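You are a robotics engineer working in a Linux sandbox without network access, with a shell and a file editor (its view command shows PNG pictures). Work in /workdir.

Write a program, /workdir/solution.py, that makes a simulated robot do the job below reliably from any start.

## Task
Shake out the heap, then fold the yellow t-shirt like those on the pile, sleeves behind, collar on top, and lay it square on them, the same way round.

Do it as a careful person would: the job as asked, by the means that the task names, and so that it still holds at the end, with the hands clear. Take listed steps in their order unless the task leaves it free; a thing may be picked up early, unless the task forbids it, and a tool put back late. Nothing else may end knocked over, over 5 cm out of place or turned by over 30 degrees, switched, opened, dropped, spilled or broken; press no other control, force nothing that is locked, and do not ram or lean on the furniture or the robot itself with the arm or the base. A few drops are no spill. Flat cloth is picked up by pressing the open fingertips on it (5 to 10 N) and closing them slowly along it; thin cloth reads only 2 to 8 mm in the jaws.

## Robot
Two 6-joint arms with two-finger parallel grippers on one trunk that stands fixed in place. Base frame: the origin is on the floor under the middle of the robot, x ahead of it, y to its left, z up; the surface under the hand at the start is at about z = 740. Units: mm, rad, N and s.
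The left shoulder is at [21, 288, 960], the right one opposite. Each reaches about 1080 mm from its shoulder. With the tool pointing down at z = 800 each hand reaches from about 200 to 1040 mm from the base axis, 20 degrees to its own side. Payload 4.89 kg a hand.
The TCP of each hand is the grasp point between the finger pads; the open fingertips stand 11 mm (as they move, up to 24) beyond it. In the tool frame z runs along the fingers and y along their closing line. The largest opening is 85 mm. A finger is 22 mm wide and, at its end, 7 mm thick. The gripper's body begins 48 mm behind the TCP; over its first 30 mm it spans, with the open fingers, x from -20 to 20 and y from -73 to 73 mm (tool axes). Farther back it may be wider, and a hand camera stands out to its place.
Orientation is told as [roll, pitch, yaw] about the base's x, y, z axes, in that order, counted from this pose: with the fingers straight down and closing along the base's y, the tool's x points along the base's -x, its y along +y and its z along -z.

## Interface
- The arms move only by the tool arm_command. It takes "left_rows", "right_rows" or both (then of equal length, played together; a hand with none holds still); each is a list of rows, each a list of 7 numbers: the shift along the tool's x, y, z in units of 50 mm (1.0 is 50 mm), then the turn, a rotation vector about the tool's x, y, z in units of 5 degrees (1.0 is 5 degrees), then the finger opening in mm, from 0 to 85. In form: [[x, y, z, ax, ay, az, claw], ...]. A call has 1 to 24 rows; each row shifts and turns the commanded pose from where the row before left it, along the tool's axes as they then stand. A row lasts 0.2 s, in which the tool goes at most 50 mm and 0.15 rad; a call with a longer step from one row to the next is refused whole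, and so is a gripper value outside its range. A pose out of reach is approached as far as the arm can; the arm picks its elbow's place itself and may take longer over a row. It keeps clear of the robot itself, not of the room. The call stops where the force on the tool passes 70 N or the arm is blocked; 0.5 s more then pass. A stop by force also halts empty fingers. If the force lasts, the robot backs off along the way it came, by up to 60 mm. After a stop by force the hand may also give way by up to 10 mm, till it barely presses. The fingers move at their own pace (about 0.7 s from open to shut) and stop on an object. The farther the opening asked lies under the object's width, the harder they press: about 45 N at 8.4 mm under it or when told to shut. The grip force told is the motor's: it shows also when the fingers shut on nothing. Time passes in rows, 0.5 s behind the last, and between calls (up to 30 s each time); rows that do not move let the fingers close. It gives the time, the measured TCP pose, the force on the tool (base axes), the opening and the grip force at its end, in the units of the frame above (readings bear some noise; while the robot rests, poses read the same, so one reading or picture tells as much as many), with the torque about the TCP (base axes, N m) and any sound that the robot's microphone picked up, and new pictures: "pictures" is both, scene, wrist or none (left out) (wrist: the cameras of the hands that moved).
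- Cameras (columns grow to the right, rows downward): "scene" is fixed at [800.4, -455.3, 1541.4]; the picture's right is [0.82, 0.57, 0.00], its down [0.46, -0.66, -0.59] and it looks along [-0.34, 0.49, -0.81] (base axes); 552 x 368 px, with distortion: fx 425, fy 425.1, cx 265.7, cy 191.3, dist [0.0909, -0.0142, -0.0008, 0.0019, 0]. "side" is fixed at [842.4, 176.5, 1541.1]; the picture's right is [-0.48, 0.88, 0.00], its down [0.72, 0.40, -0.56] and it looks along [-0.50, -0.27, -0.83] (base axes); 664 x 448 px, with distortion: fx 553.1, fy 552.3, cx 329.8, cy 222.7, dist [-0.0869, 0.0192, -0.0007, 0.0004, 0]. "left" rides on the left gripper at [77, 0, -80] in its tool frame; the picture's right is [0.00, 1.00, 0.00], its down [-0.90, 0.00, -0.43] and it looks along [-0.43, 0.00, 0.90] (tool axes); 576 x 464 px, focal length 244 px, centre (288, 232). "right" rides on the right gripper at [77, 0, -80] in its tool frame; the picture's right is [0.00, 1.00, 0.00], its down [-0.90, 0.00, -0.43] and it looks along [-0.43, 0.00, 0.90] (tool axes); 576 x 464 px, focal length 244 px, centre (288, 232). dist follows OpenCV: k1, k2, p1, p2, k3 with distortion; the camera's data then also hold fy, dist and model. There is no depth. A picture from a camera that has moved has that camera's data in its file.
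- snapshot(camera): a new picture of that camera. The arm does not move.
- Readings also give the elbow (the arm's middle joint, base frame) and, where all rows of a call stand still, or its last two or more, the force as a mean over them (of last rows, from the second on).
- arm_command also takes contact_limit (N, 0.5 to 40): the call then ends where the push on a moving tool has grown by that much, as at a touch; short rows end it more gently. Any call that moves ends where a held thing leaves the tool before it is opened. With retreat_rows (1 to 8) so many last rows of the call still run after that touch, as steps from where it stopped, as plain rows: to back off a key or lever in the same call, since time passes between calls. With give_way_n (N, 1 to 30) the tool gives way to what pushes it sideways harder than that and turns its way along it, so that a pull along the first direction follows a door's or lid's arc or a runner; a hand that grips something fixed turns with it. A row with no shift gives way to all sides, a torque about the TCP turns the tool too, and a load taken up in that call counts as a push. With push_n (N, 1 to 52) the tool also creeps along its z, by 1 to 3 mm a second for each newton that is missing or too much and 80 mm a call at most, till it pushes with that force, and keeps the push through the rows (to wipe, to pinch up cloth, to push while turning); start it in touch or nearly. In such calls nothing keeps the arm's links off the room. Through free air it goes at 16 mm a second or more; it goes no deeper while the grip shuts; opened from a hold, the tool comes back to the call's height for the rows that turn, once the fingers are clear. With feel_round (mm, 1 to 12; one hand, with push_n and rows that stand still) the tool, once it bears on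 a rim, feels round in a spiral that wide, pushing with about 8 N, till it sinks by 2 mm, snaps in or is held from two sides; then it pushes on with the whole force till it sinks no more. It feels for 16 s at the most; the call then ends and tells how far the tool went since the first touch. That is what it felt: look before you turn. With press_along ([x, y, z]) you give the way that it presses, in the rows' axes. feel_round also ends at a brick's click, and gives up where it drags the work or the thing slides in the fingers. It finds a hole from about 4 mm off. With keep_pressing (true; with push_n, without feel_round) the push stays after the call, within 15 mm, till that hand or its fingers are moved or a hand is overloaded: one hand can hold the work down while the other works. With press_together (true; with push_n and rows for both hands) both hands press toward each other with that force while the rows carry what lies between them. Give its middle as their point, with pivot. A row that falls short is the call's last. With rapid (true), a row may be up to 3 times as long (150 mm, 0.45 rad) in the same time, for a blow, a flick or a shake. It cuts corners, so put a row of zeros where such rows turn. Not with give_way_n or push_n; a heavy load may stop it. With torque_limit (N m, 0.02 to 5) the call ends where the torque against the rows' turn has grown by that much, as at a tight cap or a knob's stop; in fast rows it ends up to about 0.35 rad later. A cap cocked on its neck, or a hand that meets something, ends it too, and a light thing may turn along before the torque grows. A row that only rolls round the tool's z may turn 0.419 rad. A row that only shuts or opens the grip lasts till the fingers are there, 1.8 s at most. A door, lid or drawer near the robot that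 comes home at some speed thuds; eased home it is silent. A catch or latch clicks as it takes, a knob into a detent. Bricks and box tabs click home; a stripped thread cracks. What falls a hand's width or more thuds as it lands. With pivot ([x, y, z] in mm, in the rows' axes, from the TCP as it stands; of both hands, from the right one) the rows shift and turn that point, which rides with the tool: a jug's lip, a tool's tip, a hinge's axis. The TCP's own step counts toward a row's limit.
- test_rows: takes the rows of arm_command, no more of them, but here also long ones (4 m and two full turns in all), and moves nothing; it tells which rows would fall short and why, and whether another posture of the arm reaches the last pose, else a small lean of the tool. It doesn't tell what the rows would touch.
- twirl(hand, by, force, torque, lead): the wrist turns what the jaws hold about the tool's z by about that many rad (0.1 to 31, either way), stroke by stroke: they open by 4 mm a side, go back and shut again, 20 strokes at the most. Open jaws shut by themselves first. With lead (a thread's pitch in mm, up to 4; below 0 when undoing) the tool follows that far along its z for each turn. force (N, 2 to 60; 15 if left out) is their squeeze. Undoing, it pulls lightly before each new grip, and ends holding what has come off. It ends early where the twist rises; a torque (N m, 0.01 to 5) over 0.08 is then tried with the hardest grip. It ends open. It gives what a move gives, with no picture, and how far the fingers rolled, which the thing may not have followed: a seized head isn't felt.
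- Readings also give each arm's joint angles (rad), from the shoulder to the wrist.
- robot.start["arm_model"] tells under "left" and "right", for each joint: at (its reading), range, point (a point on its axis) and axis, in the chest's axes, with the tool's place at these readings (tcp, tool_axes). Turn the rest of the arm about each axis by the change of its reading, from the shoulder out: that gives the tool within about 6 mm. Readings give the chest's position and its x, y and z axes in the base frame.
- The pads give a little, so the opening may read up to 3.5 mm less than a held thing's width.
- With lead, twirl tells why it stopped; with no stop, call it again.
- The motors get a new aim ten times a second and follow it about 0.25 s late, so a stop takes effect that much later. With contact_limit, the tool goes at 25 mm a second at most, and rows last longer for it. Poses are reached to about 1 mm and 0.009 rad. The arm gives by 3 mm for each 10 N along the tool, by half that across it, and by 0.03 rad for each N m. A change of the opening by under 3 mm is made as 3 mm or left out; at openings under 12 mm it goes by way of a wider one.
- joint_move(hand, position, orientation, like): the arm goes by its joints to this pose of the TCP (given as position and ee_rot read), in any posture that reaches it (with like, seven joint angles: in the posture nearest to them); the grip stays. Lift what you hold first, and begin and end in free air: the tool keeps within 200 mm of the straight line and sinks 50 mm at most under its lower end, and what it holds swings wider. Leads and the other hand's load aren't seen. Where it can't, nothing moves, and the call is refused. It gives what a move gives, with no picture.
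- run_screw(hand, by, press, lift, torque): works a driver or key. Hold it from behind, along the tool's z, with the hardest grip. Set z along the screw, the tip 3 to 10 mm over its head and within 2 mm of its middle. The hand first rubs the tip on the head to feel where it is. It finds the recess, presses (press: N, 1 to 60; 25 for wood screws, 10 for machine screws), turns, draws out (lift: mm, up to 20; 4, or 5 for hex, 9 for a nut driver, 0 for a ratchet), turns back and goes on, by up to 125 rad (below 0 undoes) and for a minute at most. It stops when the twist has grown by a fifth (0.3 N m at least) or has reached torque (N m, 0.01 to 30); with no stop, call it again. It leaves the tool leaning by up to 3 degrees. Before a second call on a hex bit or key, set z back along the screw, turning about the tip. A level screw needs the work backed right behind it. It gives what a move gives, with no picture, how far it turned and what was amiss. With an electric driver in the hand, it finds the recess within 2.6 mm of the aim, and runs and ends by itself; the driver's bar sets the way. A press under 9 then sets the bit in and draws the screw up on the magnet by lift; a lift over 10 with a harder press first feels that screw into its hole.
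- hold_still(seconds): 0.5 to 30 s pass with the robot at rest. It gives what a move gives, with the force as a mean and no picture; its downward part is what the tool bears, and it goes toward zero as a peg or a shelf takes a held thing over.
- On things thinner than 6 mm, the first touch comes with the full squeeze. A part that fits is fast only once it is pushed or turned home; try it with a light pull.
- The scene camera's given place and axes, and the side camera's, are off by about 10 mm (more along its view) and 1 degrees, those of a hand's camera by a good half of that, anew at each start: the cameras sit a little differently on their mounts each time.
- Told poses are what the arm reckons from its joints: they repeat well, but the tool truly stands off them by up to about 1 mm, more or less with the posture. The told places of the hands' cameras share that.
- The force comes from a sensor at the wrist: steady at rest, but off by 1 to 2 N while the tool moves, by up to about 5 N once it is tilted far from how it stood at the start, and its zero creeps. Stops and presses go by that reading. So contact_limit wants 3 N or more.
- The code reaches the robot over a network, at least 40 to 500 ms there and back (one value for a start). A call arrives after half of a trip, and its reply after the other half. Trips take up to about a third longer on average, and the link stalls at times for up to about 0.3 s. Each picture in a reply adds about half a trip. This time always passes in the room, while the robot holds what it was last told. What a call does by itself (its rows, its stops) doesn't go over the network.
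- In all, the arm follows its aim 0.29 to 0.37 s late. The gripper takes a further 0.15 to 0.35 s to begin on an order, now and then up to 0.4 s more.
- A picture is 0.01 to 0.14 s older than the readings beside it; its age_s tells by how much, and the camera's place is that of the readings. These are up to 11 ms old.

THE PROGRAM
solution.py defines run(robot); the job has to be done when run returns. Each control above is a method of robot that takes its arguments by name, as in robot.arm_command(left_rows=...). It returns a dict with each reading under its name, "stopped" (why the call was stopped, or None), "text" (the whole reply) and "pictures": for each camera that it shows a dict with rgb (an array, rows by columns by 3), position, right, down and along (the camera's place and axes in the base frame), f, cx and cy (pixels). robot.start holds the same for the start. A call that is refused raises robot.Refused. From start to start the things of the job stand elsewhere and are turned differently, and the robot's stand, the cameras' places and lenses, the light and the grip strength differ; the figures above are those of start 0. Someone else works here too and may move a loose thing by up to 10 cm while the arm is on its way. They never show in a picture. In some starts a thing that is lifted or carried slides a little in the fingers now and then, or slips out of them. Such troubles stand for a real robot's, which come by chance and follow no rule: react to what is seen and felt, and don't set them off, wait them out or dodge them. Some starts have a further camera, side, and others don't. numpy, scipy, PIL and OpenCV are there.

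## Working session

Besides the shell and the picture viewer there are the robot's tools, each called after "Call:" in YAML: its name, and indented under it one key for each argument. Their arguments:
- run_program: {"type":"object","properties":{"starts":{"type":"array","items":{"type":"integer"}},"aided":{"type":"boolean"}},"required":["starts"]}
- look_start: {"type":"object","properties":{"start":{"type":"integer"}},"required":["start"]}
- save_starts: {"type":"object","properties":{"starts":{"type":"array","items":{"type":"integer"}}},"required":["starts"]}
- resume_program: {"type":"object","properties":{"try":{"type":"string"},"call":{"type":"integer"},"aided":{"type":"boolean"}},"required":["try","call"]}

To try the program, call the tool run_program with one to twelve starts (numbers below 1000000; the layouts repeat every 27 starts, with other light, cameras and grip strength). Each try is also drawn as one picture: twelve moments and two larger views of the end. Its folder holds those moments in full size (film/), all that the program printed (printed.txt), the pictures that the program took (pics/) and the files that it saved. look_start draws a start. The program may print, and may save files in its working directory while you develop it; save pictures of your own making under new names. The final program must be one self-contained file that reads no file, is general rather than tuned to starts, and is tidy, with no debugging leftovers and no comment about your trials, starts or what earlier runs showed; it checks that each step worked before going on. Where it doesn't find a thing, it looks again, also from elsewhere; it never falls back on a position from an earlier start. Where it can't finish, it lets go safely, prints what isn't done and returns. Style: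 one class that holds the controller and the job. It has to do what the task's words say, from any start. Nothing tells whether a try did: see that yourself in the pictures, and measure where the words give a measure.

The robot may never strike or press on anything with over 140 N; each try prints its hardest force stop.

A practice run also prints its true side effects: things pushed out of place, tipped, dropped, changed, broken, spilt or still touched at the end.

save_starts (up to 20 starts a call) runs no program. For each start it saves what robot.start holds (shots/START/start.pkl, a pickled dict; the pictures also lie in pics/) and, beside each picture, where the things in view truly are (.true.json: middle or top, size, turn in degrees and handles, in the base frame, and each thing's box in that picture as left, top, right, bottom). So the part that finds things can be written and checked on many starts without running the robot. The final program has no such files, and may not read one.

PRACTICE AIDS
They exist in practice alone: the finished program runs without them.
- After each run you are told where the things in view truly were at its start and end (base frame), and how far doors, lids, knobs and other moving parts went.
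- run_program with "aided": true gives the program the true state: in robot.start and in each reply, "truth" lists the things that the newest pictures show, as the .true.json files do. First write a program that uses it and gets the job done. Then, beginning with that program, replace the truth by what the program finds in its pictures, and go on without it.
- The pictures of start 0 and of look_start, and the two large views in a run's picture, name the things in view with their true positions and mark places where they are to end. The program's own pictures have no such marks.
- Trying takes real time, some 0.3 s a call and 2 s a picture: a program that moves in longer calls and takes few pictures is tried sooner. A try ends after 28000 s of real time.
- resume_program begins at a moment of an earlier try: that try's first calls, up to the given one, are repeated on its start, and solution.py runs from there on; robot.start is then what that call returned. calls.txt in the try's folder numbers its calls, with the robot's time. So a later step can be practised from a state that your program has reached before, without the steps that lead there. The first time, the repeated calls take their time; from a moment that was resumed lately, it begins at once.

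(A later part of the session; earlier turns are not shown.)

Call:
run_program:
  starts: [567,569,571,573,576,578,581,585,586,588,590,593]
  aided: true

```text
start 567: the program ran to its end; ended at 1101 s after 436 calls; force stops 0; side effects: none; picture: runs/045_start567/film.png
truly, at the start (base frame, mm): yellow tie-dyed t-shirt middle [654.0, -61.0, 774.0], its own corners (two of the hem, then the upper outer ends) [[732.0, -81.0, 742.0], [661.0, -67.0, 741.0], [642.0, 48.0, 741.0], [680.0, -151.0, 741.0]], the middle of its top edge [580.0, -9.0, 748.0], 20% lying open; folded blue t-shirt middle [402.0, -517.0, 771.0], turned -105.0 degrees; folded pink t-shirt middle [407.0, -520.0, 750.0], turned -106.0 degrees
truly, at the end (base frame, mm): yellow tie-dyed t-shirt middle [400.0, -518.0, 794.0], its own corners (two of the hem, then the upper outer ends) [[463.0, -492.0, 788.0], [435.0, -567.0, 791.0], [399.0, -596.0, 792.0], [495.0, -500.0, 795.0]], the middle of its top edge [517.0, -551.0, 769.0], 31% lying open; folded blue t-shirt middle [398.0, -519.0, 771.0], turned -104.0 degrees; folded pink t-shirt middle [404.0, -522.0, 750.0], turned -105.0 degrees
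Starting over: the shirt does not lie square on the pile

start 569: the program ran to its end; ended at 395 s after 184 calls; force stops 0; side effects: none; picture: runs/045_start569/film.png
truly, at the start (base frame, mm): yellow tie-dyed t-shirt middle [561.0, 484.0, 774.0], its own corners (two of the hem, then the upper outer ends) [[552.0, 564.0, 742.0], [564.0, 492.0, 741.0], [464.0, 434.0, 741.0], [636.0, 539.0, 741.0]], the middle of its top edge [538.0, 396.0, 748.0], 20% lying open
truly, at the end (base frame, mm): yellow tie-dyed t-shirt middle [980.0, 318.0, 794.0], its own corners (two of the hem, then the upper outer ends) [[941.0, 400.0, 791.0], [1021.0, 380.0, 795.0], [1066.0, 302.0, 787.0], [946.0, 354.0, 797.0]], the middle of its top edge [1004.0, 436.0, 783.0], 30% lying open

start 571: the program ran to its end; ended at 282 s after 125 calls; force stops 0; side effects: none; picture: runs/045_start571/film.png
truly, at the start (base frame, mm): yellow tie-dyed t-shirt middle [709.0, 17.0, 774.0], its own corners (two of the hem, then the upper outer ends) [[762.0, 77.0, 742.0], [718.0, 20.0, 741.0], [607.0, 55.0, 741.0], [801.0, -2.0, 741.0]], the middle of its top edge [629.0, -25.0, 748.0], 20% lying open
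truly, at the end (base frame, mm): yellow tie-dyed t-shirt middle [709.0, -96.0, 744.0], its own corners (two of the hem, then the upper outer ends) [[928.0, -264.0, 742.0], [632.0, -360.0, 748.0], [489.0, -88.0, 746.0], [852.0, 23.0, 741.0]], the middle of its top edge [643.0, 93.0, 743.0], 95% lying open
Starting over: a fold is out of reach
Starting over: a fold is out of reach
Not done: a fold is out of reach

start 573: the program ran to its end; ended at 596 s after 246 calls; force stops 0; side effects: none; picture: runs/045_start573/film.png
truly, at the start (base frame, mm): yellow tie-dyed t-shirt middle [767.0, 39.0, 774.0], its own corners (two of the hem, then the upper outer ends) [[811.0, 106.0, 742.0], [774.0, 43.0, 741.0], [660.0, 64.0, 741.0], [860.0, 33.0, 741.0]], the middle of its top edge [692.0, -13.0, 748.0], 20% lying open
truly, at the end (base frame, mm): yellow tie-dyed t-shirt middle [925.0, -479.0, 792.0], its own corners (two of the hem, then the upper outer ends) [[933.0, -390.0, 793.0], [999.0, -464.0, 792.0], [939.0, -466.0, 786.0], [983.0, -445.0, 792.0]], the middle of its top edge [1029.0, -410.0, 778.0], 34% lying open

start 576: the program ran to its end; ended at 326 s after 141 calls; force stops 0; side effects: none; picture: runs/045_start576/film.png
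truly, at the start (base frame, mm): yellow tie-dyed t-shirt middle [484.0, 485.0, 774.0], its own corners (two of the hem, then the upper outer ends) [[493.0, 565.0, 742.0], [489.0, 493.0, 741.0], [378.0, 458.0, 741.0], [569.0, 523.0, 741.0]], the middle of its top edge [442.0, 404.0, 748.0], 20% lying open
truly, at the end (base frame, mm): yellow tie-dyed t-shirt middle [958.0, 306.0, 795.0], its own corners (two of the hem, then the upper outer ends) [[849.0, 380.0, 790.0], [964.0, 377.0, 791.0], [1028.0, 315.0, 794.0], [911.0, 353.0, 786.0]], the middle of its top edge [952.0, 422.0, 781.0], 28% lying open

start 578: the program ran to its end; ended at 749 s after 295 calls; force stops 0; side effects: none; picture: runs/045_start578/film.png
truly, at the start (base frame, mm): yellow tie-dyed t-shirt middle [636.0, 49.0, 774.0], its own corners (two of the hem, then the upper outer ends) [[690.0, 109.0, 742.0], [644.0, 52.0, 741.0], [534.0, 89.0, 741.0], [727.0, 30.0, 741.0]], the middle of its top edge [555.0, 8.0, 748.0], 20% lying open
truly, at the end (base frame, mm): yellow tie-dyed t-shirt middle [869.0, -435.0, 795.0], its own corners (two of the hem, then the upper outer ends) [[867.0, -355.0, 790.0], [913.0, -406.0, 798.0], [930.0, -464.0, 792.0], [853.0, -389.0, 798.0]], the middle of its top edge [961.0, -351.0, 777.0], 31% lying open

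start 581: the program ran to its end; ended at 963 s after 393 calls; force stops 0; side effects: none; picture: runs/045_start581/film.png
truly, at the start (base frame, mm): yellow tie-dyed t-shirt middle [716.0, 30.0, 774.0], its own corners (two of the hem, then the upper outer ends) [[763.0, 95.0, 742.0], [724.0, 34.0, 741.0], [610.0, 58.0, 741.0], [809.0, 20.0, 741.0]], the middle of its top edge [640.0, -20.0, 748.0], 20% lying open
truly, at the end (base frame, mm): yellow tie-dyed t-shirt middle [889.0, -435.0, 795.0], its own corners (two of the hem, then the upper outer ends) [[946.0, -375.0, 790.0], [960.0, -429.0, 793.0], [931.0, -452.0, 798.0], [844.0, -357.0, 798.0]], the middle of its top edge [990.0, -378.0, 783.0], 29% lying open
Starting over: the shirt does not lie square on the pile

start 585: the program ran to its end; ended at 505 s after 269 calls; force stops 0; side effects: tee on the floor; picture: runs/045_start585/film.png
truly, at the start (base frame, mm): yellow tie-dyed t-shirt middle [486.0, 469.0, 774.0], its own corners (two of the hem, then the upper outer ends) [[510.0, 546.0, 742.0], [492.0, 476.0, 741.0], [377.0, 464.0, 741.0], [577.0, 490.0, 741.0]], the middle of its top edge [429.0, 398.0, 748.0], 20% lying open
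truly, at the end (base frame, mm): yellow tie-dyed t-shirt middle [364.0, 124.0, 20.0], its own corners (two of the hem, then the upper outer ends) [[442.0, 180.0, 2.0], [561.0, 41.0, 2.0], [334.0, 151.0, 1.0], [162.0, 140.0, 2.0]], the middle of its top edge [385.0, 117.0, 1.0], 31% lying open
Starting over: the shirt is not to be seen
Starting over: the shirt is not to be seen
Not done: the shirt is not to be seen

start 586: the program ran to its end; ended at 931 s after 407 calls; force stops 0; side effects: none; picture: runs/045_start586/film.png
truly, at the start (base frame, mm): yellow tie-dyed t-shirt middle [815.0, -88.0, 774.0], its own corners (two of the hem, then the upper outer ends) [[882.0, -43.0, 742.0], [824.0, -87.0, 741.0], [726.0, -24.0, 741.0], [899.0, -129.0, 741.0]], the middle of its top edge [726.0, -108.0, 748.0], 20% lying open
truly, at the end (base frame, mm): yellow tie-dyed t-shirt middle [951.0, -512.0, 794.0], its own corners (two of the hem, then the upper outer ends) [[958.0, -426.0, 796.0], [1029.0, -474.0, 790.0], [991.0, -520.0, 787.0], [876.0, -484.0, 792.0]], the middle of its top edge [1012.0, -404.0, 781.0], 30% lying open
Starting over: the shirt does not lie square on the pile

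start 588: the program ran to its end; ended at 1605 s after 659 calls; force stops 0; side effects: none; picture: runs/045_start588/film.png
truly, at the start (base frame, mm): yellow tie-dyed t-shirt middle [510.0, 443.0, 774.0], its own corners (two of the hem, then the upper outer ends) [[476.0, 515.0, 742.0], [510.0, 452.0, 741.0], [434.0, 364.0, 741.0], [563.0, 520.0, 741.0]], the middle of its top edge [517.0, 352.0, 748.0], 20% lying open
truly, at the end (base frame, mm): yellow tie-dyed t-shirt middle [946.0, 302.0, 795.0], its own corners (two of the hem, then the upper outer ends) [[882.0, 380.0, 789.0], [965.0, 388.0, 789.0], [983.0, 328.0, 790.0], [862.0, 237.0, 790.0]], the middle of its top edge [911.0, 419.0, 778.0], 29% lying open
Starting over: the shirt does not lie square on the pile
Starting over: the shirt does not lie square on the pile

start 590: the program ran to its end; ended at 1290 s after 561 calls; force stops 0; side effects: none; picture: runs/045_start590/film.png
truly, at the start (base frame, mm): yellow tie-dyed t-shirt middle [673.0, -2.0, 774.0], its own corners (two of the hem, then the upper outer ends) [[726.0, 58.0, 742.0], [682.0, 1.0, 741.0], [571.0, 36.0, 741.0], [765.0, -20.0, 741.0]], the middle of its top edge [593.0, -45.0, 748.0], 20% lying open; folded blue t-shirt middle [894.0, -447.0, 771.0], turned -60.0 degrees; folded pink t-shirt middle [900.0, -445.0, 750.0], turned -61.0 degrees
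truly, at the end (base frame, mm): yellow tie-dyed t-shirt middle [873.0, -442.0, 793.0], its own corners (two of the hem, then the upper outer ends) [[901.0, -370.0, 791.0], [935.0, -442.0, 788.0], [902.0, -413.0, 794.0], [851.0, -377.0, 791.0]], the middle of its top edge [981.0, -369.0, 783.0], 33% lying open
Starting over: the shirt is not folded neatly
Starting over: the shirt does not lie square on the pile

start 593: the program ran to its end; ended at 346 s after 141 calls; force stops 0; side effects: none; picture: runs/045_start593/film.png
truly, at the start (base frame, mm): yellow tie-dyed t-shirt middle [811.0, -11.0, 774.0], its own corners (two of the hem, then the upper outer ends) [[887.0, -36.0, 742.0], [817.0, -18.0, 741.0], [805.0, 98.0, 741.0], [830.0, -103.0, 741.0]], the middle of its top edge [740.0, 45.0, 748.0], 20% lying open; folded blue t-shirt middle [587.0, -581.0, 771.0], turned -76.0 degrees; folded pink t-shirt middle [594.0, -573.0, 750.0], turned -77.0 degrees
truly, at the end (base frame, mm): yellow tie-dyed t-shirt middle [570.0, -582.0, 795.0], its own corners (two of the hem, then the upper outer ends) [[648.0, -534.0, 790.0], [662.0, -600.0, 790.0], [591.0, -649.0, 790.0], [497.0, -503.0, 788.0]], the middle of its top edge [695.0, -561.0, 783.0], 30% lying open; folded blue t-shirt middle [587.0, -581.0, 771.0], turned -76.0 degrees; folded pink t-shirt middle [594.0, -573.0, 750.0], turned -77.0 degrees
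```

```bash
cd /workdir; for d in runs/045_*; do echo "== $d"; grep -E "SUM|END|after_slip|Traceback" $d/log.txt | grep -v "> after_slip" | cut -c1-230; done
```

```text
== runs/045_start567
SUM forced slip right
SUM packet [224.6 182.7] [[214, -92], [222, 95], [1, 97], [1, -90]] 783.0 True
SUM stacking 14.6  ('right', -1, 1.2, -1) lean 0.3 far 254 push 0 spin -246
SUM seen False (array([-11.8, 222.8, -93. , 109.3]), array([222. , 184.8]), np.True_)
SUM end box [[1, -95], [220, -70], [196, 123], [-21, 87]] neck [222.  28.] top 819.0 open 0.32 blue moved 3.0
SUM packet [218.2 178.9] [[226, 80], [2, 96], [-1, -88], [230, -76]] 782.0 True
SUM stacking 7.7  ('right', -1, 1.5, -1) lean 0.6 far 409 push 1 spin -180
SUM seen True (array([  0.1, 238.5, -93. ,  93.7]), array([223.5, 185.1]), np.True_)
SUM end box [[7, -85], [238, -86], [240, 92], [15, 96]] neck [238.  -2.] top 817.0 open 0.31 blue moved 4.0
END real 6511
== runs/045_start569
SUM packet [221.1 199.7] [[227, -81], [215, 92], [1, 96], [1, -92]] 777.0 True
SUM stacking 11.1  ('left', -1, -0.6, 1) lean 0.8 far 524 push 50 spin 128
SUM seen True (array([  7.4, 222.1, -98.6,  98.3]), array([223. , 189.6]), np.True_)
SUM end box [[-5, -89], [212, -107], [223, 87], [19, 90]] neck [225. -31.] top 818.0 open 0.3 blue moved 0.0
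END real 2231
== runs/045_start571
END real 1176
== runs/045_start573
SUM forced slip right
SUM packet [225.6 206.1] [[7, 112], [2, -99], [219, -101], [227, 98]] 776.0 True
SUM stacking 1.7  ('right', -1, 0.6, -1) lean 0.7 far 327 push 0 spin -20
SUM seen True (array([  2.4, 229.5, -99.2, 105. ]), array([219.5, 186.6]), np.True_)
SUM end box [[10, -94], [209, -112], [232, 103], [20, 114]] neck [234. -11.] top 814.0 open 0.34 blue moved 0.0
END real 3526
== runs/045_start576
SUM packet [207.9 187. ] [[207, -92], [208, 90], [1, 95], [-7, -94]] 778.0 True
SUM stacking 10.2  ('left', -1, -0.6, 1) lean 0.7 far 360 push 23 spin 112
SUM seen True (array([ 13.9, 233.4, -98.4, 102.1]), array([223. , 186.2]), np.True_)
SUM end box [[16, 62], [7, -106], [222, -99], [215, 90]] neck [230. -20.] top 827.0 open 0.28 blue moved 0.0
END real 1860
== runs/045_start578
SUM forced slip left
SUM packet [222.9 193.8] [[227, 68], [-3, 99], [3, -91], [224, -100]] 777.0 True
SUM stacking 5.6  ('right', -1, -0.3, -1) lean 0.8 far 397 push 0 spin -130
SUM seen True (array([  2.5, 229.2, -96.6,  97.6]), array([223.5, 188.2]), np.True_)
SUM end box [[10, 90], [2, -92], [224, -100], [234, 79]] neck [234. -15.] top 818.0 open 0.31 blue moved 1.0
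END real 4382
== runs/045_start581
SUM packet [216.2 181.4] [[217, -93], [212, 91], [-2, 92], [-3, -95]] 781.0 True
SUM stacking 6.6  ('right', -1, 0.9, -1) lean 0.8 far 422 push 46 spin 105
SUM seen False (array([   4.9,  233.6, -107.2,   87.7]), array([224.4, 188.4]), np.True_)
SUM end box [[8, -88], [210, -121], [242, 75], [28, 96]] neck [236. -46.] top 816.0 open 0.31 blue moved 0.0
SUM packet [216.  187.1] [[221, 89], [3, 93], [-2, -95], [219, -84]] 779.0 True
SUM stacking 6.5  ('right', -1, -0.3, -1) lean 0.8 far 595 push 0 spin -160
SUM seen True (array([ 10.7, 221.8, -99.2, 104.2]), array([224.1, 188.6]), np.True_)
SUM end box [[16, -103], [220, -92], [211, 111], [13, 80]] neck [227.   5.] top 823.0 open 0.29 blue moved 1.0
END real 5360
== runs/045_start585
SUM forced slip right
END real 2484
== runs/045_start586
SUM packet [217.4 195.2] [[218, 73], [4, 99], [2, -98], [216, -90]] 782.0 True
SUM stacking 5.4  ('right', -1, 0.0, -1) lean 0.8 far 425 push 0 spin -146
SUM seen False (array([  1.3, 213.3, -93. , 113.2]), array([219.1, 183.3]), np.True_)
SUM end box [[4, 92], [10, -101], [214, -87], [200, 97]] neck [221.  -9.] top 828.0 open 0.31 blue moved 0.0
SUM packet [223.6 184.6] [[0, 97], [-1, -92], [222, -78], [225, 67]] 775.0 True
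SUM stacking 2.4  ('right', -1, 0.0, -1) lean 0.8 far 133 push 0 spin 10
SUM seen True (array([  1.3, 227.6, -85.9, 101.1]), array([219.1, 182.5]), np.True_)
SUM end box [[4, 89], [5, -96], [220, -84], [232, 79]] neck [230.   0.] top 818.0 open 0.3 blue moved 0.0
END real 5265
== runs/045_start588
SUM packet [213.2 206.5] [[217, -88], [204, 93], [5, 100], [-1, -99]] 780.0 True
SUM stacking 10.9  ('left', -1, -0.9, 1) lean 0.6 far 423 push 8 spin 110
SUM seen False (array([  16.7,  238.8, -106.4,  103.7]), array([223.9, 186.7]), np.True_)
SUM end box [[36, 71], [13, -111], [226, -97], [221, 88]] neck [238. -28.] top 824.0 open 0.31 blue moved 0.0
SUM packet [222.6 191.6] [[222, -87], [218, 85], [-1, 99], [-2, -98]] 773.0 True
SUM stacking 12.3  ('left', 1, 1.2, -1) lean 0.7 far 763 push 43 spin -220
SUM seen False (array([  1.2, 241.5, -90. , 111. ]), array([223.1, 188.7]), np.True_)
SUM end box [[5, 91], [27, -99], [252, -47], [200, 113]] neck [234.  36.] top 815.0 open 0.31 blue moved 1.0
SUM packet [213.9 192.1] [[5, 101], [7, -97], [211, -90], [215, 83]] 776.0 True
SUM stacking 8.6  ('left', -1, -0.9, -1) lean 0.8 far 254 push 0 spin -41
SUM seen True (array([ 10.5, 231.9, -98.7,  89.5]), array([224.1, 186.2]), np.True_)
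SUM end box [[15, 70], [14, -108], [220, -100], [223, 82]] neck [233.  -6.] top 822.0 open 0.29 blue moved 1.0
END real 8434
== runs/045_start590
SUM packet [190. 202.] [[196, -100], [183, 93], [2, 102], [0, -92]] 790.0 False
SUM packet [228.5 209.1] [[-3, 99], [2, -101], [219, -96], [214, 97]] 777.0 True
SUM stacking 1.7  ('right', -1, 0.6, -1) lean 0.8 far 346 push 0 spin -29
SUM seen False (array([  -2.6,  228.1, -100.6,  115.5]), array([222.4, 185.9]), np.True_)
SUM end box [[2, -98], [211, -103], [208, 108], [-6, 103]] neck [239. -16.] top 820.0 open 0.36 blue moved 0.0
SUM packet [234.3 198.2] [[234, 94], [8, 114], [3, -91], [222, -98]] 775.0 True
SUM stacking 6.1  ('right', -1, 0.6, -1) lean 0.7 far 490 push 44 spin -191
SUM seen True (array([ -2. , 220. , -94.1, 109.9]), array([222.4, 185.8]), np.True_)
SUM end box [[2, -87], [216, -86], [215, 112], [-3, 114]] neck [229.  24.] top 813.0 open 0.33 blue moved 0.0
END real 7273
== runs/045_start593
SUM packet [214.6 188. ] [[214, -92], [197, 78], [6, 89], [2, -95]] 787.0 True
SUM stacking 2.7  ('right', -1, 0.9, -1) lean 0.8 far 370 push 0 spin -169
SUM seen True (array([  4.7, 218. , -92.8,  98.1]), array([221.7, 186. ]), np.True_)
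SUM end box [[11, 93], [6, -85], [212, -93], [194, 92]] neck [224.  -7.] top 826.0 open 0.3 blue moved 0.0
END real 2031
```

```bash
cd /workdir; cut -c1-200 runs/045_start585/log.txt | sed -n 1,140p
```

```text
> attempt (after call 0)
#1 t=2 real=3 n=3 l [519, 450, 1180] g=85.2 F=1 r [520, 50, 1180] g=85.2 F=1 rapid 
#5 t=6 real=3 n=6 l [555, 446, 1179] g=85.2 F=1 r [556, 45, 1179] g=85.2 F=1 rapid 
#9 t=11 real=4 n=12 l [555, 455, 1179] g=85.2 F=1 r [556, 55, 1180] g=85.2 F=1 rapid 
#13 t=14 real=2 n=6 l [598, 450, 1022] g=85.2 F=1 r [598, 50, 1023] g=85.2 F=1 rapid 
#17 t=22 real=7 n=12 l [820, 284, 1134] g=85.2 F=0 r [431, -559, 1084] g=85.2 F=0 rapid 
#20 t=26 real=3 n=12 l [833, 405, 1134] g=85.2 F=0 r [430, -561, 1084] g=85.2 F=0 rapid 
   T [[510, 546, 742], [492, 476, 741], [377, 464, 741], [577, 490, 741], [429, 398, 748]] box [[395, 404], [604, 495], [575, 539], [361, 469]] 857.0 0.2
pile (array([898., 320.]), np.float64(90.0), array([222., 186.]), np.float64(772.0)) edges [2525.   927.5 -262.5 -132.5]
#23 t=31 real=3 n=6 l [484, 531, 1135] g=85.2 F=0 r [429, -560, 1084] g=85.2 F=1 rapid 
#26 t=35 real=3 n=12 l [496, 410, 1134] g=85.2 F=0 r [430, -560, 1084] g=85.2 F=1 rapid 
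   T [[510, 546, 742], [492, 476, 741], [377, 464, 741], [577, 490, 741], [429, 398, 748]] box [[395, 404], [604, 495], [575, 539], [361, 469]] 857.0 0.2
> find_hem (after call 28)
< find_hem None
> plan_lay (after call 28)
< ([False, True], False) (array([685., 400., 170.]), np.float64(12.5))
> shake_and_lay (after call 28)
> pinch (after call 28)
#29 t=46 real=12 n=20 l [579, 500, 906] g=36.4 F=1 r [382, 454, 906] g=36.0 F=2 rapid 
#30 t=47 real=6 n=5 l [580, 500, 770] g=36.4 F=0 r [382, 454, 772] g=36.0 F=2 
#31 t=50 real=45 n=6 l [580, 500, 770] g=4.0 F=9 r [383, 458, 768] g=3.2 F=7 push_n 
< pinch True
#32 t=54 real=74 n=15 l [442, 547, 1173] g=3.6 F=1 r [300, 398, 1178] g=2.9 F=2 
#33 t=59 real=63 n=22 l [506, 609, 1178] g=3.6 F=2 r [240, 329, 1175] g=2.9 F=2 contact_limit 
SUM forced slip right
#34 t=60 real=18 n=1 r [240, 329, 1175] g=30.0 F=3 
#36 t=65 real=31 n=12 l [300, 658, 1179] g=3.6 F=2 r [239, 281, 1176] g=0.0 F=2 
#37 t=70 real=57 n=18 l [300, 659, 1179] g=3.6 F=1 r [239, 281, 1176] g=0.0 F=2 rapid 
> after_slip (after call 38)
#39 t=77 real=57 n=16 l [371, 450, 1202] g=3.6 F=1 r [431, -559, 1086] g=85.2 F=0 rapid 
> set_down (after call 39)
#40 t=81 real=51 n=17 l [679, 400, 772] g=3.6 F=2 
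#41 t=83 real=14 n=1 l [678, 401, 772] g=22.4 F=2 
#42 t=84 real=14 n=4 l [713, 395, 770] g=22.4 F=1 
#43 t=86 real=6 n=4 l [713, 395, 903] g=22.4 F=1 
< set_down True
#44 t=88 real=3 n=6 l [498, 372, 1132] g=85.2 F=0 r [432, -558, 1086] g=85.2 F=0 rapid 
#47 t=93 real=3 n=12 l [496, 493, 1133] g=85.2 F=0 r [431, -560, 1084] g=85.2 F=1 rapid 
   T [[448, 406, 774], [345, 423, 742], [403, 487, 741], [659, 389, 766], [511, 482, 742]] box [[675, 365], [669, 419], [377, 495], [343, 421]] 800.0 0.29
> find_hem (after call 49)
   fit 4 [495.1 361.5  74.4] 8.9 27.4
< find_hem None
> plan_lay (after call 49)
< ([False, True], False) (array([360., 425., 350.]), np.float64(11.4))
> shake_and_lay (after call 49)
> pinch (after call 49)
#50 t=104 real=8 n=19 l [496, 493, 1133] g=85.2 F=1 r [357, 419, 903] g=36.4 F=2 rapid 
#51 t=107 real=3 n=6 l [662, 373, 905] g=36.0 F=1 r [357, 419, 903] g=36.4 F=1 rapid 
#52 t=109 real=19 n=5 l [662, 373, 769] g=36.0 F=2 r [357, 419, 768] g=36.4 F=1 
#53 t=112 real=40 n=6 l [662, 374, 769] g=5.2 F=8 r [358, 421, 767] g=2.3 F=6 push_n 
< pinch True
#54 t=116 real=68 n=16 l [773, 463, 1173] g=4.8 F=1 r [518, 280, 1176] g=2.3 F=1 
#55 t=120 real=92 n=11 l [807, 492, 1177] g=4.8 F=2 r [482, 258, 1174] g=2.3 F=2 contact_limit 
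#56 t=123 real=40 n=10 l [814, 546, 1174] g=4.8 F=2 r [744, 147, 1178] g=2.3 F=2 
#57 t=127 real=48 n=12 l [814, 545, 1174] g=4.8 F=1 r [745, 148, 1178] g=2.3 F=2 rapid 
> after_slip (after call 58)
> set_down (after call 58)
#59 t=134 real=53 n=17 l [404, 619, 775] g=4.8 F=7 r [332, 226, 772] g=2.3 F=2 
#60 t=136 real=28 n=1 l [403, 619, 776] g=21.6 F=0 r [332, 226, 772] g=22.4 F=0 
#61 t=137 real=21 n=4 l [366, 623, 771] g=22.0 F=8 r [296, 236, 768] g=22.4 F=1 
#62 t=140 real=21 n=4 l [365, 623, 903] g=21.6 F=1 r [302, 237, 903] g=22.4 F=1 
< set_down True
#63 t=144 real=4 n=14 l [551, 454, 1134] g=85.2 F=1 r [435, -560, 1083] g=85.2 F=0 rapid 
#66 t=149 real=4 n=12 l [543, 331, 1134] g=85.2 F=1 r [429, -560, 1084] g=85.2 F=0 rapid 
   T [[551, 445, 753], [351, 228, 748], [640, 351, 741], [344, 615, 767], [538, 551, 742]] box [[342, 223], [638, 339], [586, 566], [321, 625]] 798.0 0.55
> find_hem (after call 68)
   fit 4 [495.5 596.7 245.8] 10.0 38.1
   fit 4 [501.5 314.7 105. ] 10.4 30.0
< find_hem None
> plan_lay (after call 68)
< ([False, True], False) (array([510., 500., 270.]), np.float64(12.7))
> shake_and_lay (after call 68)
> pinch (after call 68)
#69 t=163 real=10 n=14 l [622, 352, 904] g=36.4 F=2 r [348, 239, 904] g=35.6 F=0 rapid 
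#70 t=166 real=10 n=5 l [622, 352, 768] g=36.4 F=0 r [347, 240, 769] g=36.0 F=1 
#71 t=172 real=68 n=6 l [621, 352, 766] g=4.0 F=8 r [347, 240, 767] g=4.0 F=7 push_n 
< pinch True
#72 t=176 real=37 n=13 l [642, 213, 1174] g=4.0 F=1 r [354, 156, 1173] g=3.6 F=1 
#73 t=178 real=13 n=11 l [659, 214, 1175] g=4.0 F=3 r [334, 153, 1172] g=3.6 F=3 contact_limit stopped in row 6 (right hand): the force on the tool changed by as much as was asked; the commanded pose 
#74 t=179 real=10 n=4 l [671, 71, 1173] g=4.0 F=2 r [348, 70, 1175] g=3.6 F=2 
#75 t=183 real=33 n=12 l [672, 70, 1173] g=4.0 F=3 r [347, 71, 1175] g=3.6 F=2 rapid 
> after_slip (after call 76)
> set_down (after call 76)
#77 t=189 real=43 n=15 l [675, 494, 776] g=4.0 F=3 r [350, 480, 775] g=3.6 F=2 
#78 t=190 real=33 n=1 l [676, 494, 777] g=22.0 F=1 r [350, 480, 775] g=21.6 F=1 
#79 t=192 real=21 n=4 l [676, 529, 777] g=22.0 F=1 r [346, 520, 776] g=21.6 F=1 
#80 t=194 real=11 n=4 l [676, 532, 907] g=22.0 F=1 r [350, 516, 910] g=21.6 F=3 
< set_down True
#81 t=199 real=6 n=21 l [497, 254, 1134] g=85.2 F=1 r [429, -560, 1086] g=85.2 F=0 rapid 
#84 t=203 real=3 n=12 l [525, 368, 1134] g=85.2 F=0 r [429, -560, 1084] g=85.2 F=1 rapid 
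   T [[413, 373, 741], [371, 474, 755], [690, 530, 754], [481, 110, 708], [668, 273, 742]] box [[453, 120], [658, 219], [682, 542], [371, 501]] 774.0 0.7
> find_hem (after call 86)
   fit 4 [539.5 516.1 -83. ] 6.5 21.4
   fit 4 [539.3 516.4 -82.9] 6.5 21.7
   fit 4 [395.4 354.7   1.9] 9.9 59.4
   fit 4 [395.4 354.8   1.9] 9.9 59.4
   fit 4 [539.5 516.1 277. ] 6.5 21.4
   fit 4 [539.5 516.1 -83. ] 6.5 21.4
< find_hem None
> plan_lay (after call 86)
< ([False, True], False) (array([685., 350., 150.]), np.float64(13.7))
> shake_and_lay (after call 86)
> pinch (after call 86)
#87 t=213 real=8 n=12 l [644, 239, 905] g=36.4 F=1 r [461, 141, 906] g=36.0 F=1 rapid 
#88 t=215 real=5 n=5 l [644, 239, 770] g=36.4 F=1 r [461, 141, 771] g=36.0 F=1 
#89 t=222 real=97 n=6 l [642, 238, 767] g=2.9 F=8 r [462, 142, 766] g=3.6 F=7 push_n 
< pinch True
#90 t=226 real=50 n=15 l [507, 450, 1171] g=2.9 F=3 r [355, 303, 1176] g=3.6 F=2 
#91 t=228 real=15 n=17 l [513, 456, 1171] g=2.9 F=3 r [349, 297, 1176] g=3.6 F=3 contact_limit stopped in row 4 (left hand): the force on the tool changed by as much as was asked; the commanded pose n
#92 t=230 real=23 n=9 l [367, 658, 1173] g=2.9 F=2 r [265, 455, 1178] g=3.6 F=2 
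#93 t=235 real=35 n=18 l [367, 658, 1173] g=2.9 F=2 r [265, 454, 1178] g=3.6 F=2 rapid 
> after_slip (after call 94)
> set_down (after call 94)
#95 t=241 real=32 n=16 l [738, 445, 774] g=2.9 F=4 r [620, 252, 774] g=3.6 F=2 
#96 t=244 real=45 n=1 l [738, 447, 776] g=21.6 F=2 r [620, 252, 773] g=21.6 F=2 
#97 t=245 real=31 n=5 l [764, 430, 777] g=21.6 F=1 r [650, 241, 770] g=21.6 F=1 
#98 t=247 real=17 n=4 l [767, 429, 907] g=21.6 F=2 r [651, 238, 905] g=21.6 F=1 
< set_down True
#99 t=251 real=4 n=14 l [524, 386, 1135] g=84.8 F=1 r [432, -561, 1090] g=85.2 F=1 rapid 
#102 t=257 real=5 n=12 l [517, 504, 1133] g=84.8 F=1 r [428, -560, 1084] g=85.2 F=1 rapid 
   T [[413, 335, 743], [299, 561, 743], [564, 681, 744], [629, 253, 741], [733, 480, 748]] box [[641, 232], [724, 527], [552, 680], [309, 469]] 780.0 0.76
> find_hem (after call 104)
   fit 4 [440.5 609.6 -64.8] 17.4 43.9
   fit 4 [515.4 312.9  75.4] 14.8 70.0
   fit 4 [515.4 312.9  75.4] 14.8 70.0
< find_hem None
> plan_lay (after call 104)
< ([False, True], False) (array([360., 400., 350.]), np.float64(19.7))
> shake_and_lay (after call 104)
> pinch (after call 104)
#105 t=267 real=8 n=22 l [552, 661, 905] g=36.4 F=1 r [324, 546, 906] g=35.6 F=3 rapid 
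#106 t=269 real=15 n=5 l [552, 661, 769] g=36.4 F=1 r [322, 547, 770] g=36.0 F=3 
#107 t=276 real=100 n=6 l [552, 661, 766] g=4.8 F=7 r [321, 552, 767] g=3.6 F=7 push_n 
< pinch True
#108 t=280 real=57 n=16 l [690, 566, 1171] g=4.8 F=1 r [522, 360, 1178] g=3.6 F=2 
#109 t=283 real=44 n=13 l [723, 608, 1171] g=0.0 F=0 r [493, 322, 1177] g=3.6 F=1 contact_limit stopped in row 12 (left hand): the force on the tool changed by as much as was asked; the commanded pose
#110 t=286 real=38 n=9 l [811, 494, 1175] g=0.0 F=1 r [740, 149, 1180] g=3.6 F=1 
#111 t=290 real=46 n=12 l [810, 494, 1175] g=0.0 F=1 r [738, 150, 1181] g=3.6 F=1 rapid 
> after_slip (after call 112)
> set_down (after call 112)
```

```bash
cd /workdir; cut -c1-260 runs/045_start585/log.txt | sed -n 140,175p; echo; cut -c1-200 runs/045_start571/log.txt | sed -n 60,200p
```

```text
> set_down (after call 112)
#113 t=296 real=59 n=18 l [404, 573, 776] g=0.0 F=1 r [334, 219, 778] g=3.6 F=1 
#114 t=298 real=25 n=1 l [404, 573, 776] g=22.0 F=1 r [334, 219, 778] g=21.6 F=1 
#115 t=300 real=8 n=4 l [364, 576, 774] g=22.0 F=1 r [296, 230, 772] g=21.6 F=0 
#116 t=301 real=2 n=4 l [360, 577, 905] g=22.0 F=1 r [302, 230, 909] g=21.6 F=1 
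< set_down False
#117 t=306 real=5 n=14 l [541, 308, 1134] g=84.8 F=1 r [430, -560, 1094] g=85.2 F=0 rapid 
#120 t=311 real=4 n=12 l [554, 427, 1134] g=84.8 F=1 r [429, -561, 1084] g=85.2 F=1 rapid 
   T [[442, 180, 2], [561, 41, 2], [334, 151, 1], [162, 140, 2], [385, 117, 1]] box [[565, 31], [555, 51], [170, 179], [153, 143]] 67.0 0.31
#123 t=314 real=2 n=6 l [831, 429, 1135] g=85.2 F=1 r [429, -560, 1084] g=85.2 F=1 rapid 
#126 t=318 real=3 n=12 l [826, 310, 1133] g=84.8 F=0 r [430, -560, 1084] g=85.2 F=0 rapid 
   T [[442, 180, 2], [561, 41, 2], [334, 151, 1], [162, 140, 2], [385, 117, 1]] box [[565, 31], [555, 51], [170, 179], [153, 143]] 67.0 0.31
#129 t=322 real=2 n=6 l [731, 597, 1134] g=85.2 F=0 r [430, -560, 1084] g=85.2 F=1 rapid 
#132 t=326 real=3 n=12 l [692, 709, 1134] g=85.2 F=2 r [430, -560, 1084] g=85.2 F=0 rapid 
   T [[442, 180, 2], [561, 41, 2], [334, 151, 1], [162, 140, 2], [385, 117, 1]] box [[565, 31], [555, 51], [170, 179], [153, 143]] 67.0 0.31
#135 t=329 real=2 n=6 l [374, 721, 1134] g=84.8 F=1 r [430, -560, 1085] g=85.2 F=1 rapid 
#138 t=334 real=3 n=12 l [444, 623, 1134] g=84.8 F=1 r [430, -560, 1083] g=85.2 F=1 rapid 
   T [[442, 180, 2], [561, 41, 2], [334, 151, 1], [162, 140, 2], [385, 117, 1]] box [[565, 31], [555, 51], [170, 179], [153, 143]] 67.0 0.31
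#141 t=337 real=2 n=6 l [450, 226, 1135] g=84.8 F=0 r [430, -560, 1084] g=85.2 F=1 rapid 
#144 t=341 real=3 n=12 l [487, 340, 1134] g=84.8 F=1 r [430, -560, 1084] g=85.2 F=1 rapid 
   T [[442, 180, 2], [561, 41, 2], [334, 151, 1], [162, 140, 2], [385, 117, 1]] box [[565, 31], [555, 51], [170, 179], [153, 143]] 67.0 0.31
> let_go (after call 146)
#147 t=344 real=1 n=1 l [487, 339, 1134] g=84.8 F=1 r [430, -560, 1084] g=85.2 F=1 
#148 t=345 real=1 n=1 l [487, 339, 1134] g=84.8 F=1 r [430, -560, 1084] g=85.2 F=1 
#149 t=346 real=1 n=1 l [487, 339, 1134] g=84.8 F=1 r [430, -560, 1084] g=85.2 F=0 
> attempt (after call 149)
> clear_pile (after call 149)
#150 t=347 real=2 n=6 l [832, 386, 1135] g=85.2 F=0 r [430, -560, 1084] g=85.2 F=0 rapid 
#153 t=352 real=3 n=12 l [818, 269, 1134] g=84.8 F=1 r [430, -560, 1084] g=85.2 F=0 rapid 
   T [[442, 180, 2], [561, 41, 2], [334, 151, 1], [162, 140, 2], [385, 117, 1]] box [[565, 31], [555, 51], [170, 179], [153, 143]] 67.0 0.31
#156 t=354 real=1 n=3 l [818, 269, 1134] g=84.8 F=1 r [430, -560, 1084] g=85.2 F=1 rapid 
#159 t=359 real=3 n=12 l [832, 389, 1134] g=84.8 F=1 r [430, -560, 1084] g=85.2 F=0 rapid 
   T [[442, 180, 2], [561, 41, 2], [334, 151, 1], [162, 140, 2], [385, 117, 1]] box [[565, 31], [555, 51], [170, 179], [153, 143]] 67.0 0.31
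pile (array([897., 320.]), np.float64(90.0), array([224., 186.]), np.float64(772.0)) edges [2525.   927.5 -262.5 -132.5]
#162 t=363 real=3 n=6 l [555, 427, 1133] g=84.8 F=1 r [430, -560, 1084] g=85.2 F=0 rapid 
#165 t=368 real=3 n=12 l [541, 308, 1134] g=84.8 F=1 r [430, -560, 1085] g=85.2 F=0 rapid 

#55 t=129 real=17 n=1 l [808, 116, 771] g=22.1 F=1 r [941, -269, 774] g=21.4 F=1 
#56 t=131 real=17 n=4 l [842, 128, 768] g=22.1 F=1 r [979, -258, 771] g=21.4 F=1 
#57 t=132 real=13 n=4 l [842, 128, 902] g=22.1 F=0 r [976, -264, 908] g=21.4 F=1 
< set_down True
#58 t=137 real=5 n=12 l [430, 559, 1084] g=85.1 F=1 r [684, -86, 1132] g=85.1 F=1 rapid 
#61 t=143 real=4 n=12 l [429, 560, 1083] g=85.1 F=0 r [730, -194, 1135] g=85.1 F=1 rapid 
   T [[717, -335, 742], [574, -67, 743], [815, 121, 748], [952, -292, 741], [762, -118, 746]] box [[715, -346], [976, -274], [820, 129], [574, -67]] 775.0 0.66
> find_hem (after call 63)
   fit 4 [700.   -0.5 -62.1] 8.0 28.4
   fit 4 [700.   -0.5 -62.1] 8.0 28.4
   fit 4 [ 641.7 -205.9   26.2] 4.4 13.9
   fit 4 [ 840.8 -307.1  103. ] 10.3 33.8
< find_hem [ 641.7 -205.9    0.5]
> lies_flat (after call 63)
   fit 4 [ 643.6 -209.7   26.2] 3.1 13.8
< lies_flat False
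> plan_lay (after call 63)
< ([np.False_], True) (array([ 785., -300.,  110.]), np.float64(41.5))
> shake_and_lay (after call 63)
> pinch (after call 63)
#64 t=158 real=11 n=12 l [582, -78, 907] g=36.0 F=0 r [712, -337, 905] g=36.3 F=1 rapid 
#65 t=161 real=10 n=5 l [580, -79, 772] g=36.3 F=1 r [713, -337, 770] g=36.3 F=0 
#66 t=164 real=21 n=6 l [581, -80, 766] g=2.3 F=8 r [714, -337, 767] g=2.6 F=8 push_n 
< pinch True
#67 t=170 real=44 n=24 l [488, 59, 1224] g=2.3 F=0 r [768, 31, 1230] g=2.3 F=1 
#68 t=173 real=19 n=7 l [485, 111, 1229] g=2.0 F=1 r [750, 186, 1229] g=2.3 F=2 
#69 t=176 real=29 n=12 l [484, 112, 1229] g=2.0 F=1 r [749, 185, 1229] g=2.3 F=2 rapid 
> after_slip (after call 70)
> set_down (after call 70)
#71 t=185 real=44 n=18 l [643, -331, 772] g=2.0 F=1 r [913, -244, 770] g=2.3 F=1 
#72 t=187 real=22 n=1 l [643, -331, 772] g=22.1 F=1 r [913, -245, 770] g=22.4 F=1 
#73 t=189 real=13 n=4 l [656, -369, 773] g=22.1 F=1 r [929, -280, 767] g=22.8 F=3 
#74 t=191 real=12 n=4 l [656, -365, 907] g=22.1 F=2 r [926, -283, 900] g=22.4 F=1 
< set_down True
#75 t=196 real=5 n=18 l [432, 559, 1083] g=84.8 F=0 r [699, -68, 1132] g=85.1 F=1 rapid 
#78 t=201 real=4 n=12 l [429, 561, 1084] g=84.8 F=1 r [745, -174, 1134] g=85.1 F=1 rapid 
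   T [[928, -264, 742], [632, -360, 748], [489, -88, 746], [852, 23, 741], [643, 93, 743]] box [[632, -360], [932, -265], [806, 98], [484, -29]] 765.0 0.95
> find_hem (after call 80)
   fit 4 [ 903.4 -124.3  185.4] 18.8 74.9
   fit 4 [ 537.5 -137.    25.8] 19.4 99.7
   fit 4 [ 537.5 -137.    25.8] 19.4 99.7
   fit 4 [ 580.  -229.5   27.7] 18.6 100.6
   fit 4 [ 779.6 -314.8  107. ] 4.5 17.7
< find_hem [ 779.6 -314.8    1.9]
> lies_flat (after call 80)
   fit 4 [ 782.4 -314.4  107.8] 2.9 11.9
< lies_flat True
   fit 4 [ 782.4 -314.4  107.8] 2.9 11.9
> fold_sides (after call 80)
> fold (after call 80)
> let_go (after call 80)
#81 t=208 real=4 n=1 l [430, 561, 1084] g=84.8 F=1 r [745, -175, 1135] g=85.1 F=1 
#82 t=210 real=1 n=1 l [430, 561, 1084] g=84.8 F=1 r [745, -175, 1135] g=85.1 F=1 
#83 t=211 real=1 n=1 l [430, 561, 1084] g=84.8 F=1 r [745, -175, 1135] g=85.1 F=1 
> attempt (after call 83)
> clear_pile (after call 83)
#84 t=213 real=2 n=6 l [430, 560, 1083] g=84.8 F=0 r [829, -491, 1135] g=85.1 F=0 rapid 
#87 t=218 real=4 n=12 l [430, 559, 1084] g=84.8 F=1 r [831, -370, 1134] g=85.1 F=0 rapid 
   T [[928, -264, 742], [632, -360, 748], [489, -88, 746], [852, 23, 741], [643, 93, 743]] box [[632, -360], [932, -265], [806, 98], [484, -29]] 765.0 0.95
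#90 t=222 real=2 n=3 l [430, 560, 1084] g=84.8 F=0 r [831, -370, 1135] g=85.1 F=0 rapid 
#93 t=228 real=3 n=12 l [430, 560, 1084] g=84.8 F=1 r [829, -490, 1133] g=85.1 F=0 rapid 
   T [[928, -264, 742], [632, -360, 748], [489, -88, 746], [852, 23, 741], [643, 93, 743]] box [[632, -360], [932, -265], [806, 98], [484, -29]] 765.0 0.95
pile (array([ 966.5, -432.3]), np.float64(34.7), array([214.7, 181.7]), np.float64(780.0)) edges [ 986.2 -363.4 -181.2 2635.9]
#96 t=232 real=2 n=6 l [431, 560, 1084] g=84.8 F=1 r [730, -181, 1133] g=85.1 F=1 rapid 
#99 t=238 real=4 n=12 l [430, 560, 1084] g=84.8 F=0 r [680, -72, 1134] g=85.1 F=0 rapid 
   T [[928, -264, 742], [632, -360, 748], [489, -88, 746], [852, 23, 741], [643, 93, 743]] box [[632, -360], [932, -265], [806, 98], [484, -29]] 765.0 0.95
> find_hem (after call 101)
   fit 4 [ 903.  -124.3  185.2] 18.8 75.1
   fit 4 [ 538.2 -135.8   25.5] 19.4 99.5
   fit 4 [ 538.2 -135.8   25.5] 19.4 99.5
   fit 4 [ 580.4 -228.8   27.7] 18.7 101.6
   fit 4 [ 779.6 -314.8  106.8] 4.4 18.2
< find_hem [ 779.6 -314.8    1.9]
> lies_flat (after call 101)
   fit 4 [ 782.1 -314.4  107.5] 2.9 11.9
< lies_flat True
   fit 4 [ 782.1 -314.4  107.5] 2.9 11.9
> fold_sides (after call 101)
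> fold (after call 101)
> let_go (after call 101)
#102 t=244 real=4 n=1 l [430, 560, 1084] g=84.8 F=1 r [680, -72, 1134] g=85.1 F=0 
#103 t=246 real=2 n=1 l [430, 560, 1084] g=84.8 F=0 r [680, -72, 1134] g=85.1 F=0 
#104 t=247 real=1 n=1 l [430, 560, 1084] g=84.8 F=1 r [680, -72, 1134] g=85.1 F=0 
> attempt (after call 104)
> clear_pile (after call 104)
#105 t=249 real=2 n=6 l [430, 560, 1084] g=84.8 F=1 r [829, -371, 1133] g=85.1 F=1 rapid 
#108 t=254 real=4 n=12 l [430, 560, 1084] g=84.8 F=1 r [829, -490, 1135] g=85.1 F=1 rapid 
   T [[928, -264, 742], [632, -360, 748], [489, -88, 746], [852, 23, 741], [643, 93, 743]] box [[632, -360], [932, -265], [806, 98], [484, -29]] 765.0 0.95
#111 t=258 real=2 n=3 l [430, 560, 1084] g=84.8 F=1 r [829, -490, 1134] g=85.1 F=1 rapid 
#114 t=263 real=4 n=12 l [430, 560, 1084] g=84.8 F=1 r [830, -370, 1133] g=85.1 F=0 rapid 
   T [[928, -264, 742], [632, -360, 748], [489, -88, 746], [852, 23, 741], [643, 93, 743]] box [[632, -360], [932, -265], [806, 98], [484, -29]] 765.0 0.95
pile (array([ 966.4, -432. ]), np.float64(34.4), array([214.2, 181.5]), np.float64(780.0)) edges [ 986.2 -363.4 -181.2 2635.9]
#117 t=268 real=3 n=6 l [430, 560, 1084] g=84.8 F=1 r [679, -72, 1135] g=85.1 F=0 rapid 
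#120 t=273 real=4 n=12 l [430, 560, 1084] g=84.8 F=1 r [729, -180, 1135] g=85.1 F=1 rapid 
   T [[928, -264, 742], [632, -360, 748], [489, -88, 746], [852, 23, 741], [643, 93, 743]] box [[632, -360], [932, -265], [806, 98], [484, -29]] 765.0 0.95
> find_hem (after call 122)
   fit 4 [ 901.2 -140.3  183.9] 17.8 73.1
   fit 4 [ 538.2 -134.8   25.3] 19.4 99.5
   fit 4 [ 538.2 -134.8   25.3] 19.4 99.5
   fit 4 [ 779.6 -314.8  106.8] 4.5 18.1
< find_hem [ 779.6 -314.8    1.9]
> lies_flat (after call 122)
   fit 4 [ 782.2 -314.4  107.5] 3.0 12.7
< lies_flat True
   fit 4 [ 782.2 -314.4  107.5] 3.0 12.7
> fold_sides (after call 122)
> fold (after call 122)
> let_go (after call 122)
#123 t=280 real=4 n=1 l [430, 560, 1084] g=84.8 F=1 r [730, -180, 1135] g=85.1 F=0 
#124 t=281 real=1 n=1 l [430, 560, 1084] g=84.8 F=1 r [730, -180, 1135] g=85.1 F=0 
#125 t=282 real=1 n=1 l [430, 560, 1084] g=84.8 F=1 r [730, -180, 1135] g=85.1 F=0 
END real 1176
```

```bash
cd /workdir; for d in runs/045_*; do echo "== $d $(grep -E '^> (attempt|plan_lay|fold_sides|fold_top|slide|clear_pile)|^< \(\[|^< lies_flat|^< pinch False' $d/log.txt | sed -E 's/^> attempt.*/|A/; s/^> plan_lay.*//; s/^< \(\[False, True\], False\) None/x/; s/^< \(\[False, True\], False\).*/k/; s/^< \(\[.*\], True\) None/Hx/; s/^< \(\[.*\], True\).*/H/; s/^< \(\[False\], False\) None/1x/;  s/^< \(\[False\], False\).*/1/; s/^< \(\[.*\], False\) None/Cx/; s/^< \(\[.*\], False\).*/C/; s/^< lies_flat.*True.*/+/; s/^< lies_flat.*/-/; s/^> fold_sides.*/S/; s/^> fold_top.*/T/; s/^> slide.*/s/; s/^> clear_pile.*/P/; s/^< pinch False/!/' | tr '\n' ' ' | tr -s ' ')"; done; cat dev/ends.py
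```

```text
== runs/045_start567 |A k k k - C - H + H - C + S T s |A P 1 k k k - H - C - H + S T 
== runs/045_start569 |A k - C - H + S T s s 
== runs/045_start571 |A k - C - H + S |A P + S |A P + S 
== runs/045_start573 |A k k k - H - C + S T 
== runs/045_start576 |A k - C - H + S T 
== runs/045_start578 |A k x k k k k k k - C - H + S T 
== runs/045_start581 |A k - H + S T |A P 1 k x x x x x x 1 k k k k k - H + S T s 
== runs/045_start585 |A k k k k k |A P |A P 
== runs/045_start586 |A k - C - H + S T s |A P 1 k k k k - C - H + S T 
== runs/045_start588 |A k - C - H + S T |A P 1 k k - Hx k - Hx C - H + S T s s |A P 1 x k k k k x k - Hx Cx x x k - Hx k - C - H + S T s 
== runs/045_start590 |A k - H + S T |A P k k - H + S T |A P 1 k k k k k k - H + S T 
== runs/045_start593 |A k - C - H + S T 
"ends.py run [starts]: packet before and after the transfer, upright, with the pile's outline"
import sys,os; sys.path.insert(0,'/workdir/dev')
from upright import *
def one(f,frame,z,tag,cell=0.8):
    s,views,d=load(f); A,U=np.meshgrid(np.arange(290,-50,-cell),np.arange(160,-160,-cell),indexing='ij'); g=to_world(frame,np.stack([A,U],-1)); L=s.from_above(views,g,z)
    w=np.array([1/(length(g-s.mounted(v,s.mounts[v['hand']])[0][:2])+30)**6 for v in views])[...,None]*~np.isnan(L)
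    im=np.nan_to_num(np.nansum(L*w,0)/w.sum(0)); im=(im*min(1.6,200/np.percentile(im,80))).clip(0,255).astype('u1')[...,::-1].copy()
    P=lambda a,u:(int((160-u)/cell),int((290-a)/cell))
    cv2.rectangle(im,P(-3,94.5),P(226,-94.5),(255,0,0),1); cv2.putText(im,tag,(4,16),0,0.55,(0,0,255),2); return im
if __name__=='__main__':
    run=sys.argv[1]; ims=[]
    for d in [f'runs/{run}_start{n}' for n in sys.argv[2:]] or sorted(glob.glob(f'runs/{run}_*')):
        log=open(d+'/log.txt').read().split('\n')
        if not any(l.startswith('SUM seen') for l in log): continue
        fs=sorted(glob.glob(d+'/v*.pkl')); pile=load(fs[-1])[2]['pile']
        k=max(i for i,l in enumerate(log) if l.startswith('SUM packet')); fit=[l for l in log[:k] if l.startswith('   fit')][-1]; f=np.array(fit[fit.index('[')+1:fit.index(']')].split(),float)/(1,1,57.3)
        pk=[x for x in fs if length(pickle.load(open(x,'rb'))['place']-to_world(f,(111,0)))<100][-1]
        ims.append(np.vstack([one(pk,f,760,d[5:]),one(fs[-1],pile['frame'],802,'')]))
    while len(ims)%5 and len(ims)>5: ims.append(0*ims[0])
    cv2.imwrite('tmp/v.jpg',np.vstack([np.hstack(ims[i:i+5]) for i in range(0,len(ims),5)]))
```

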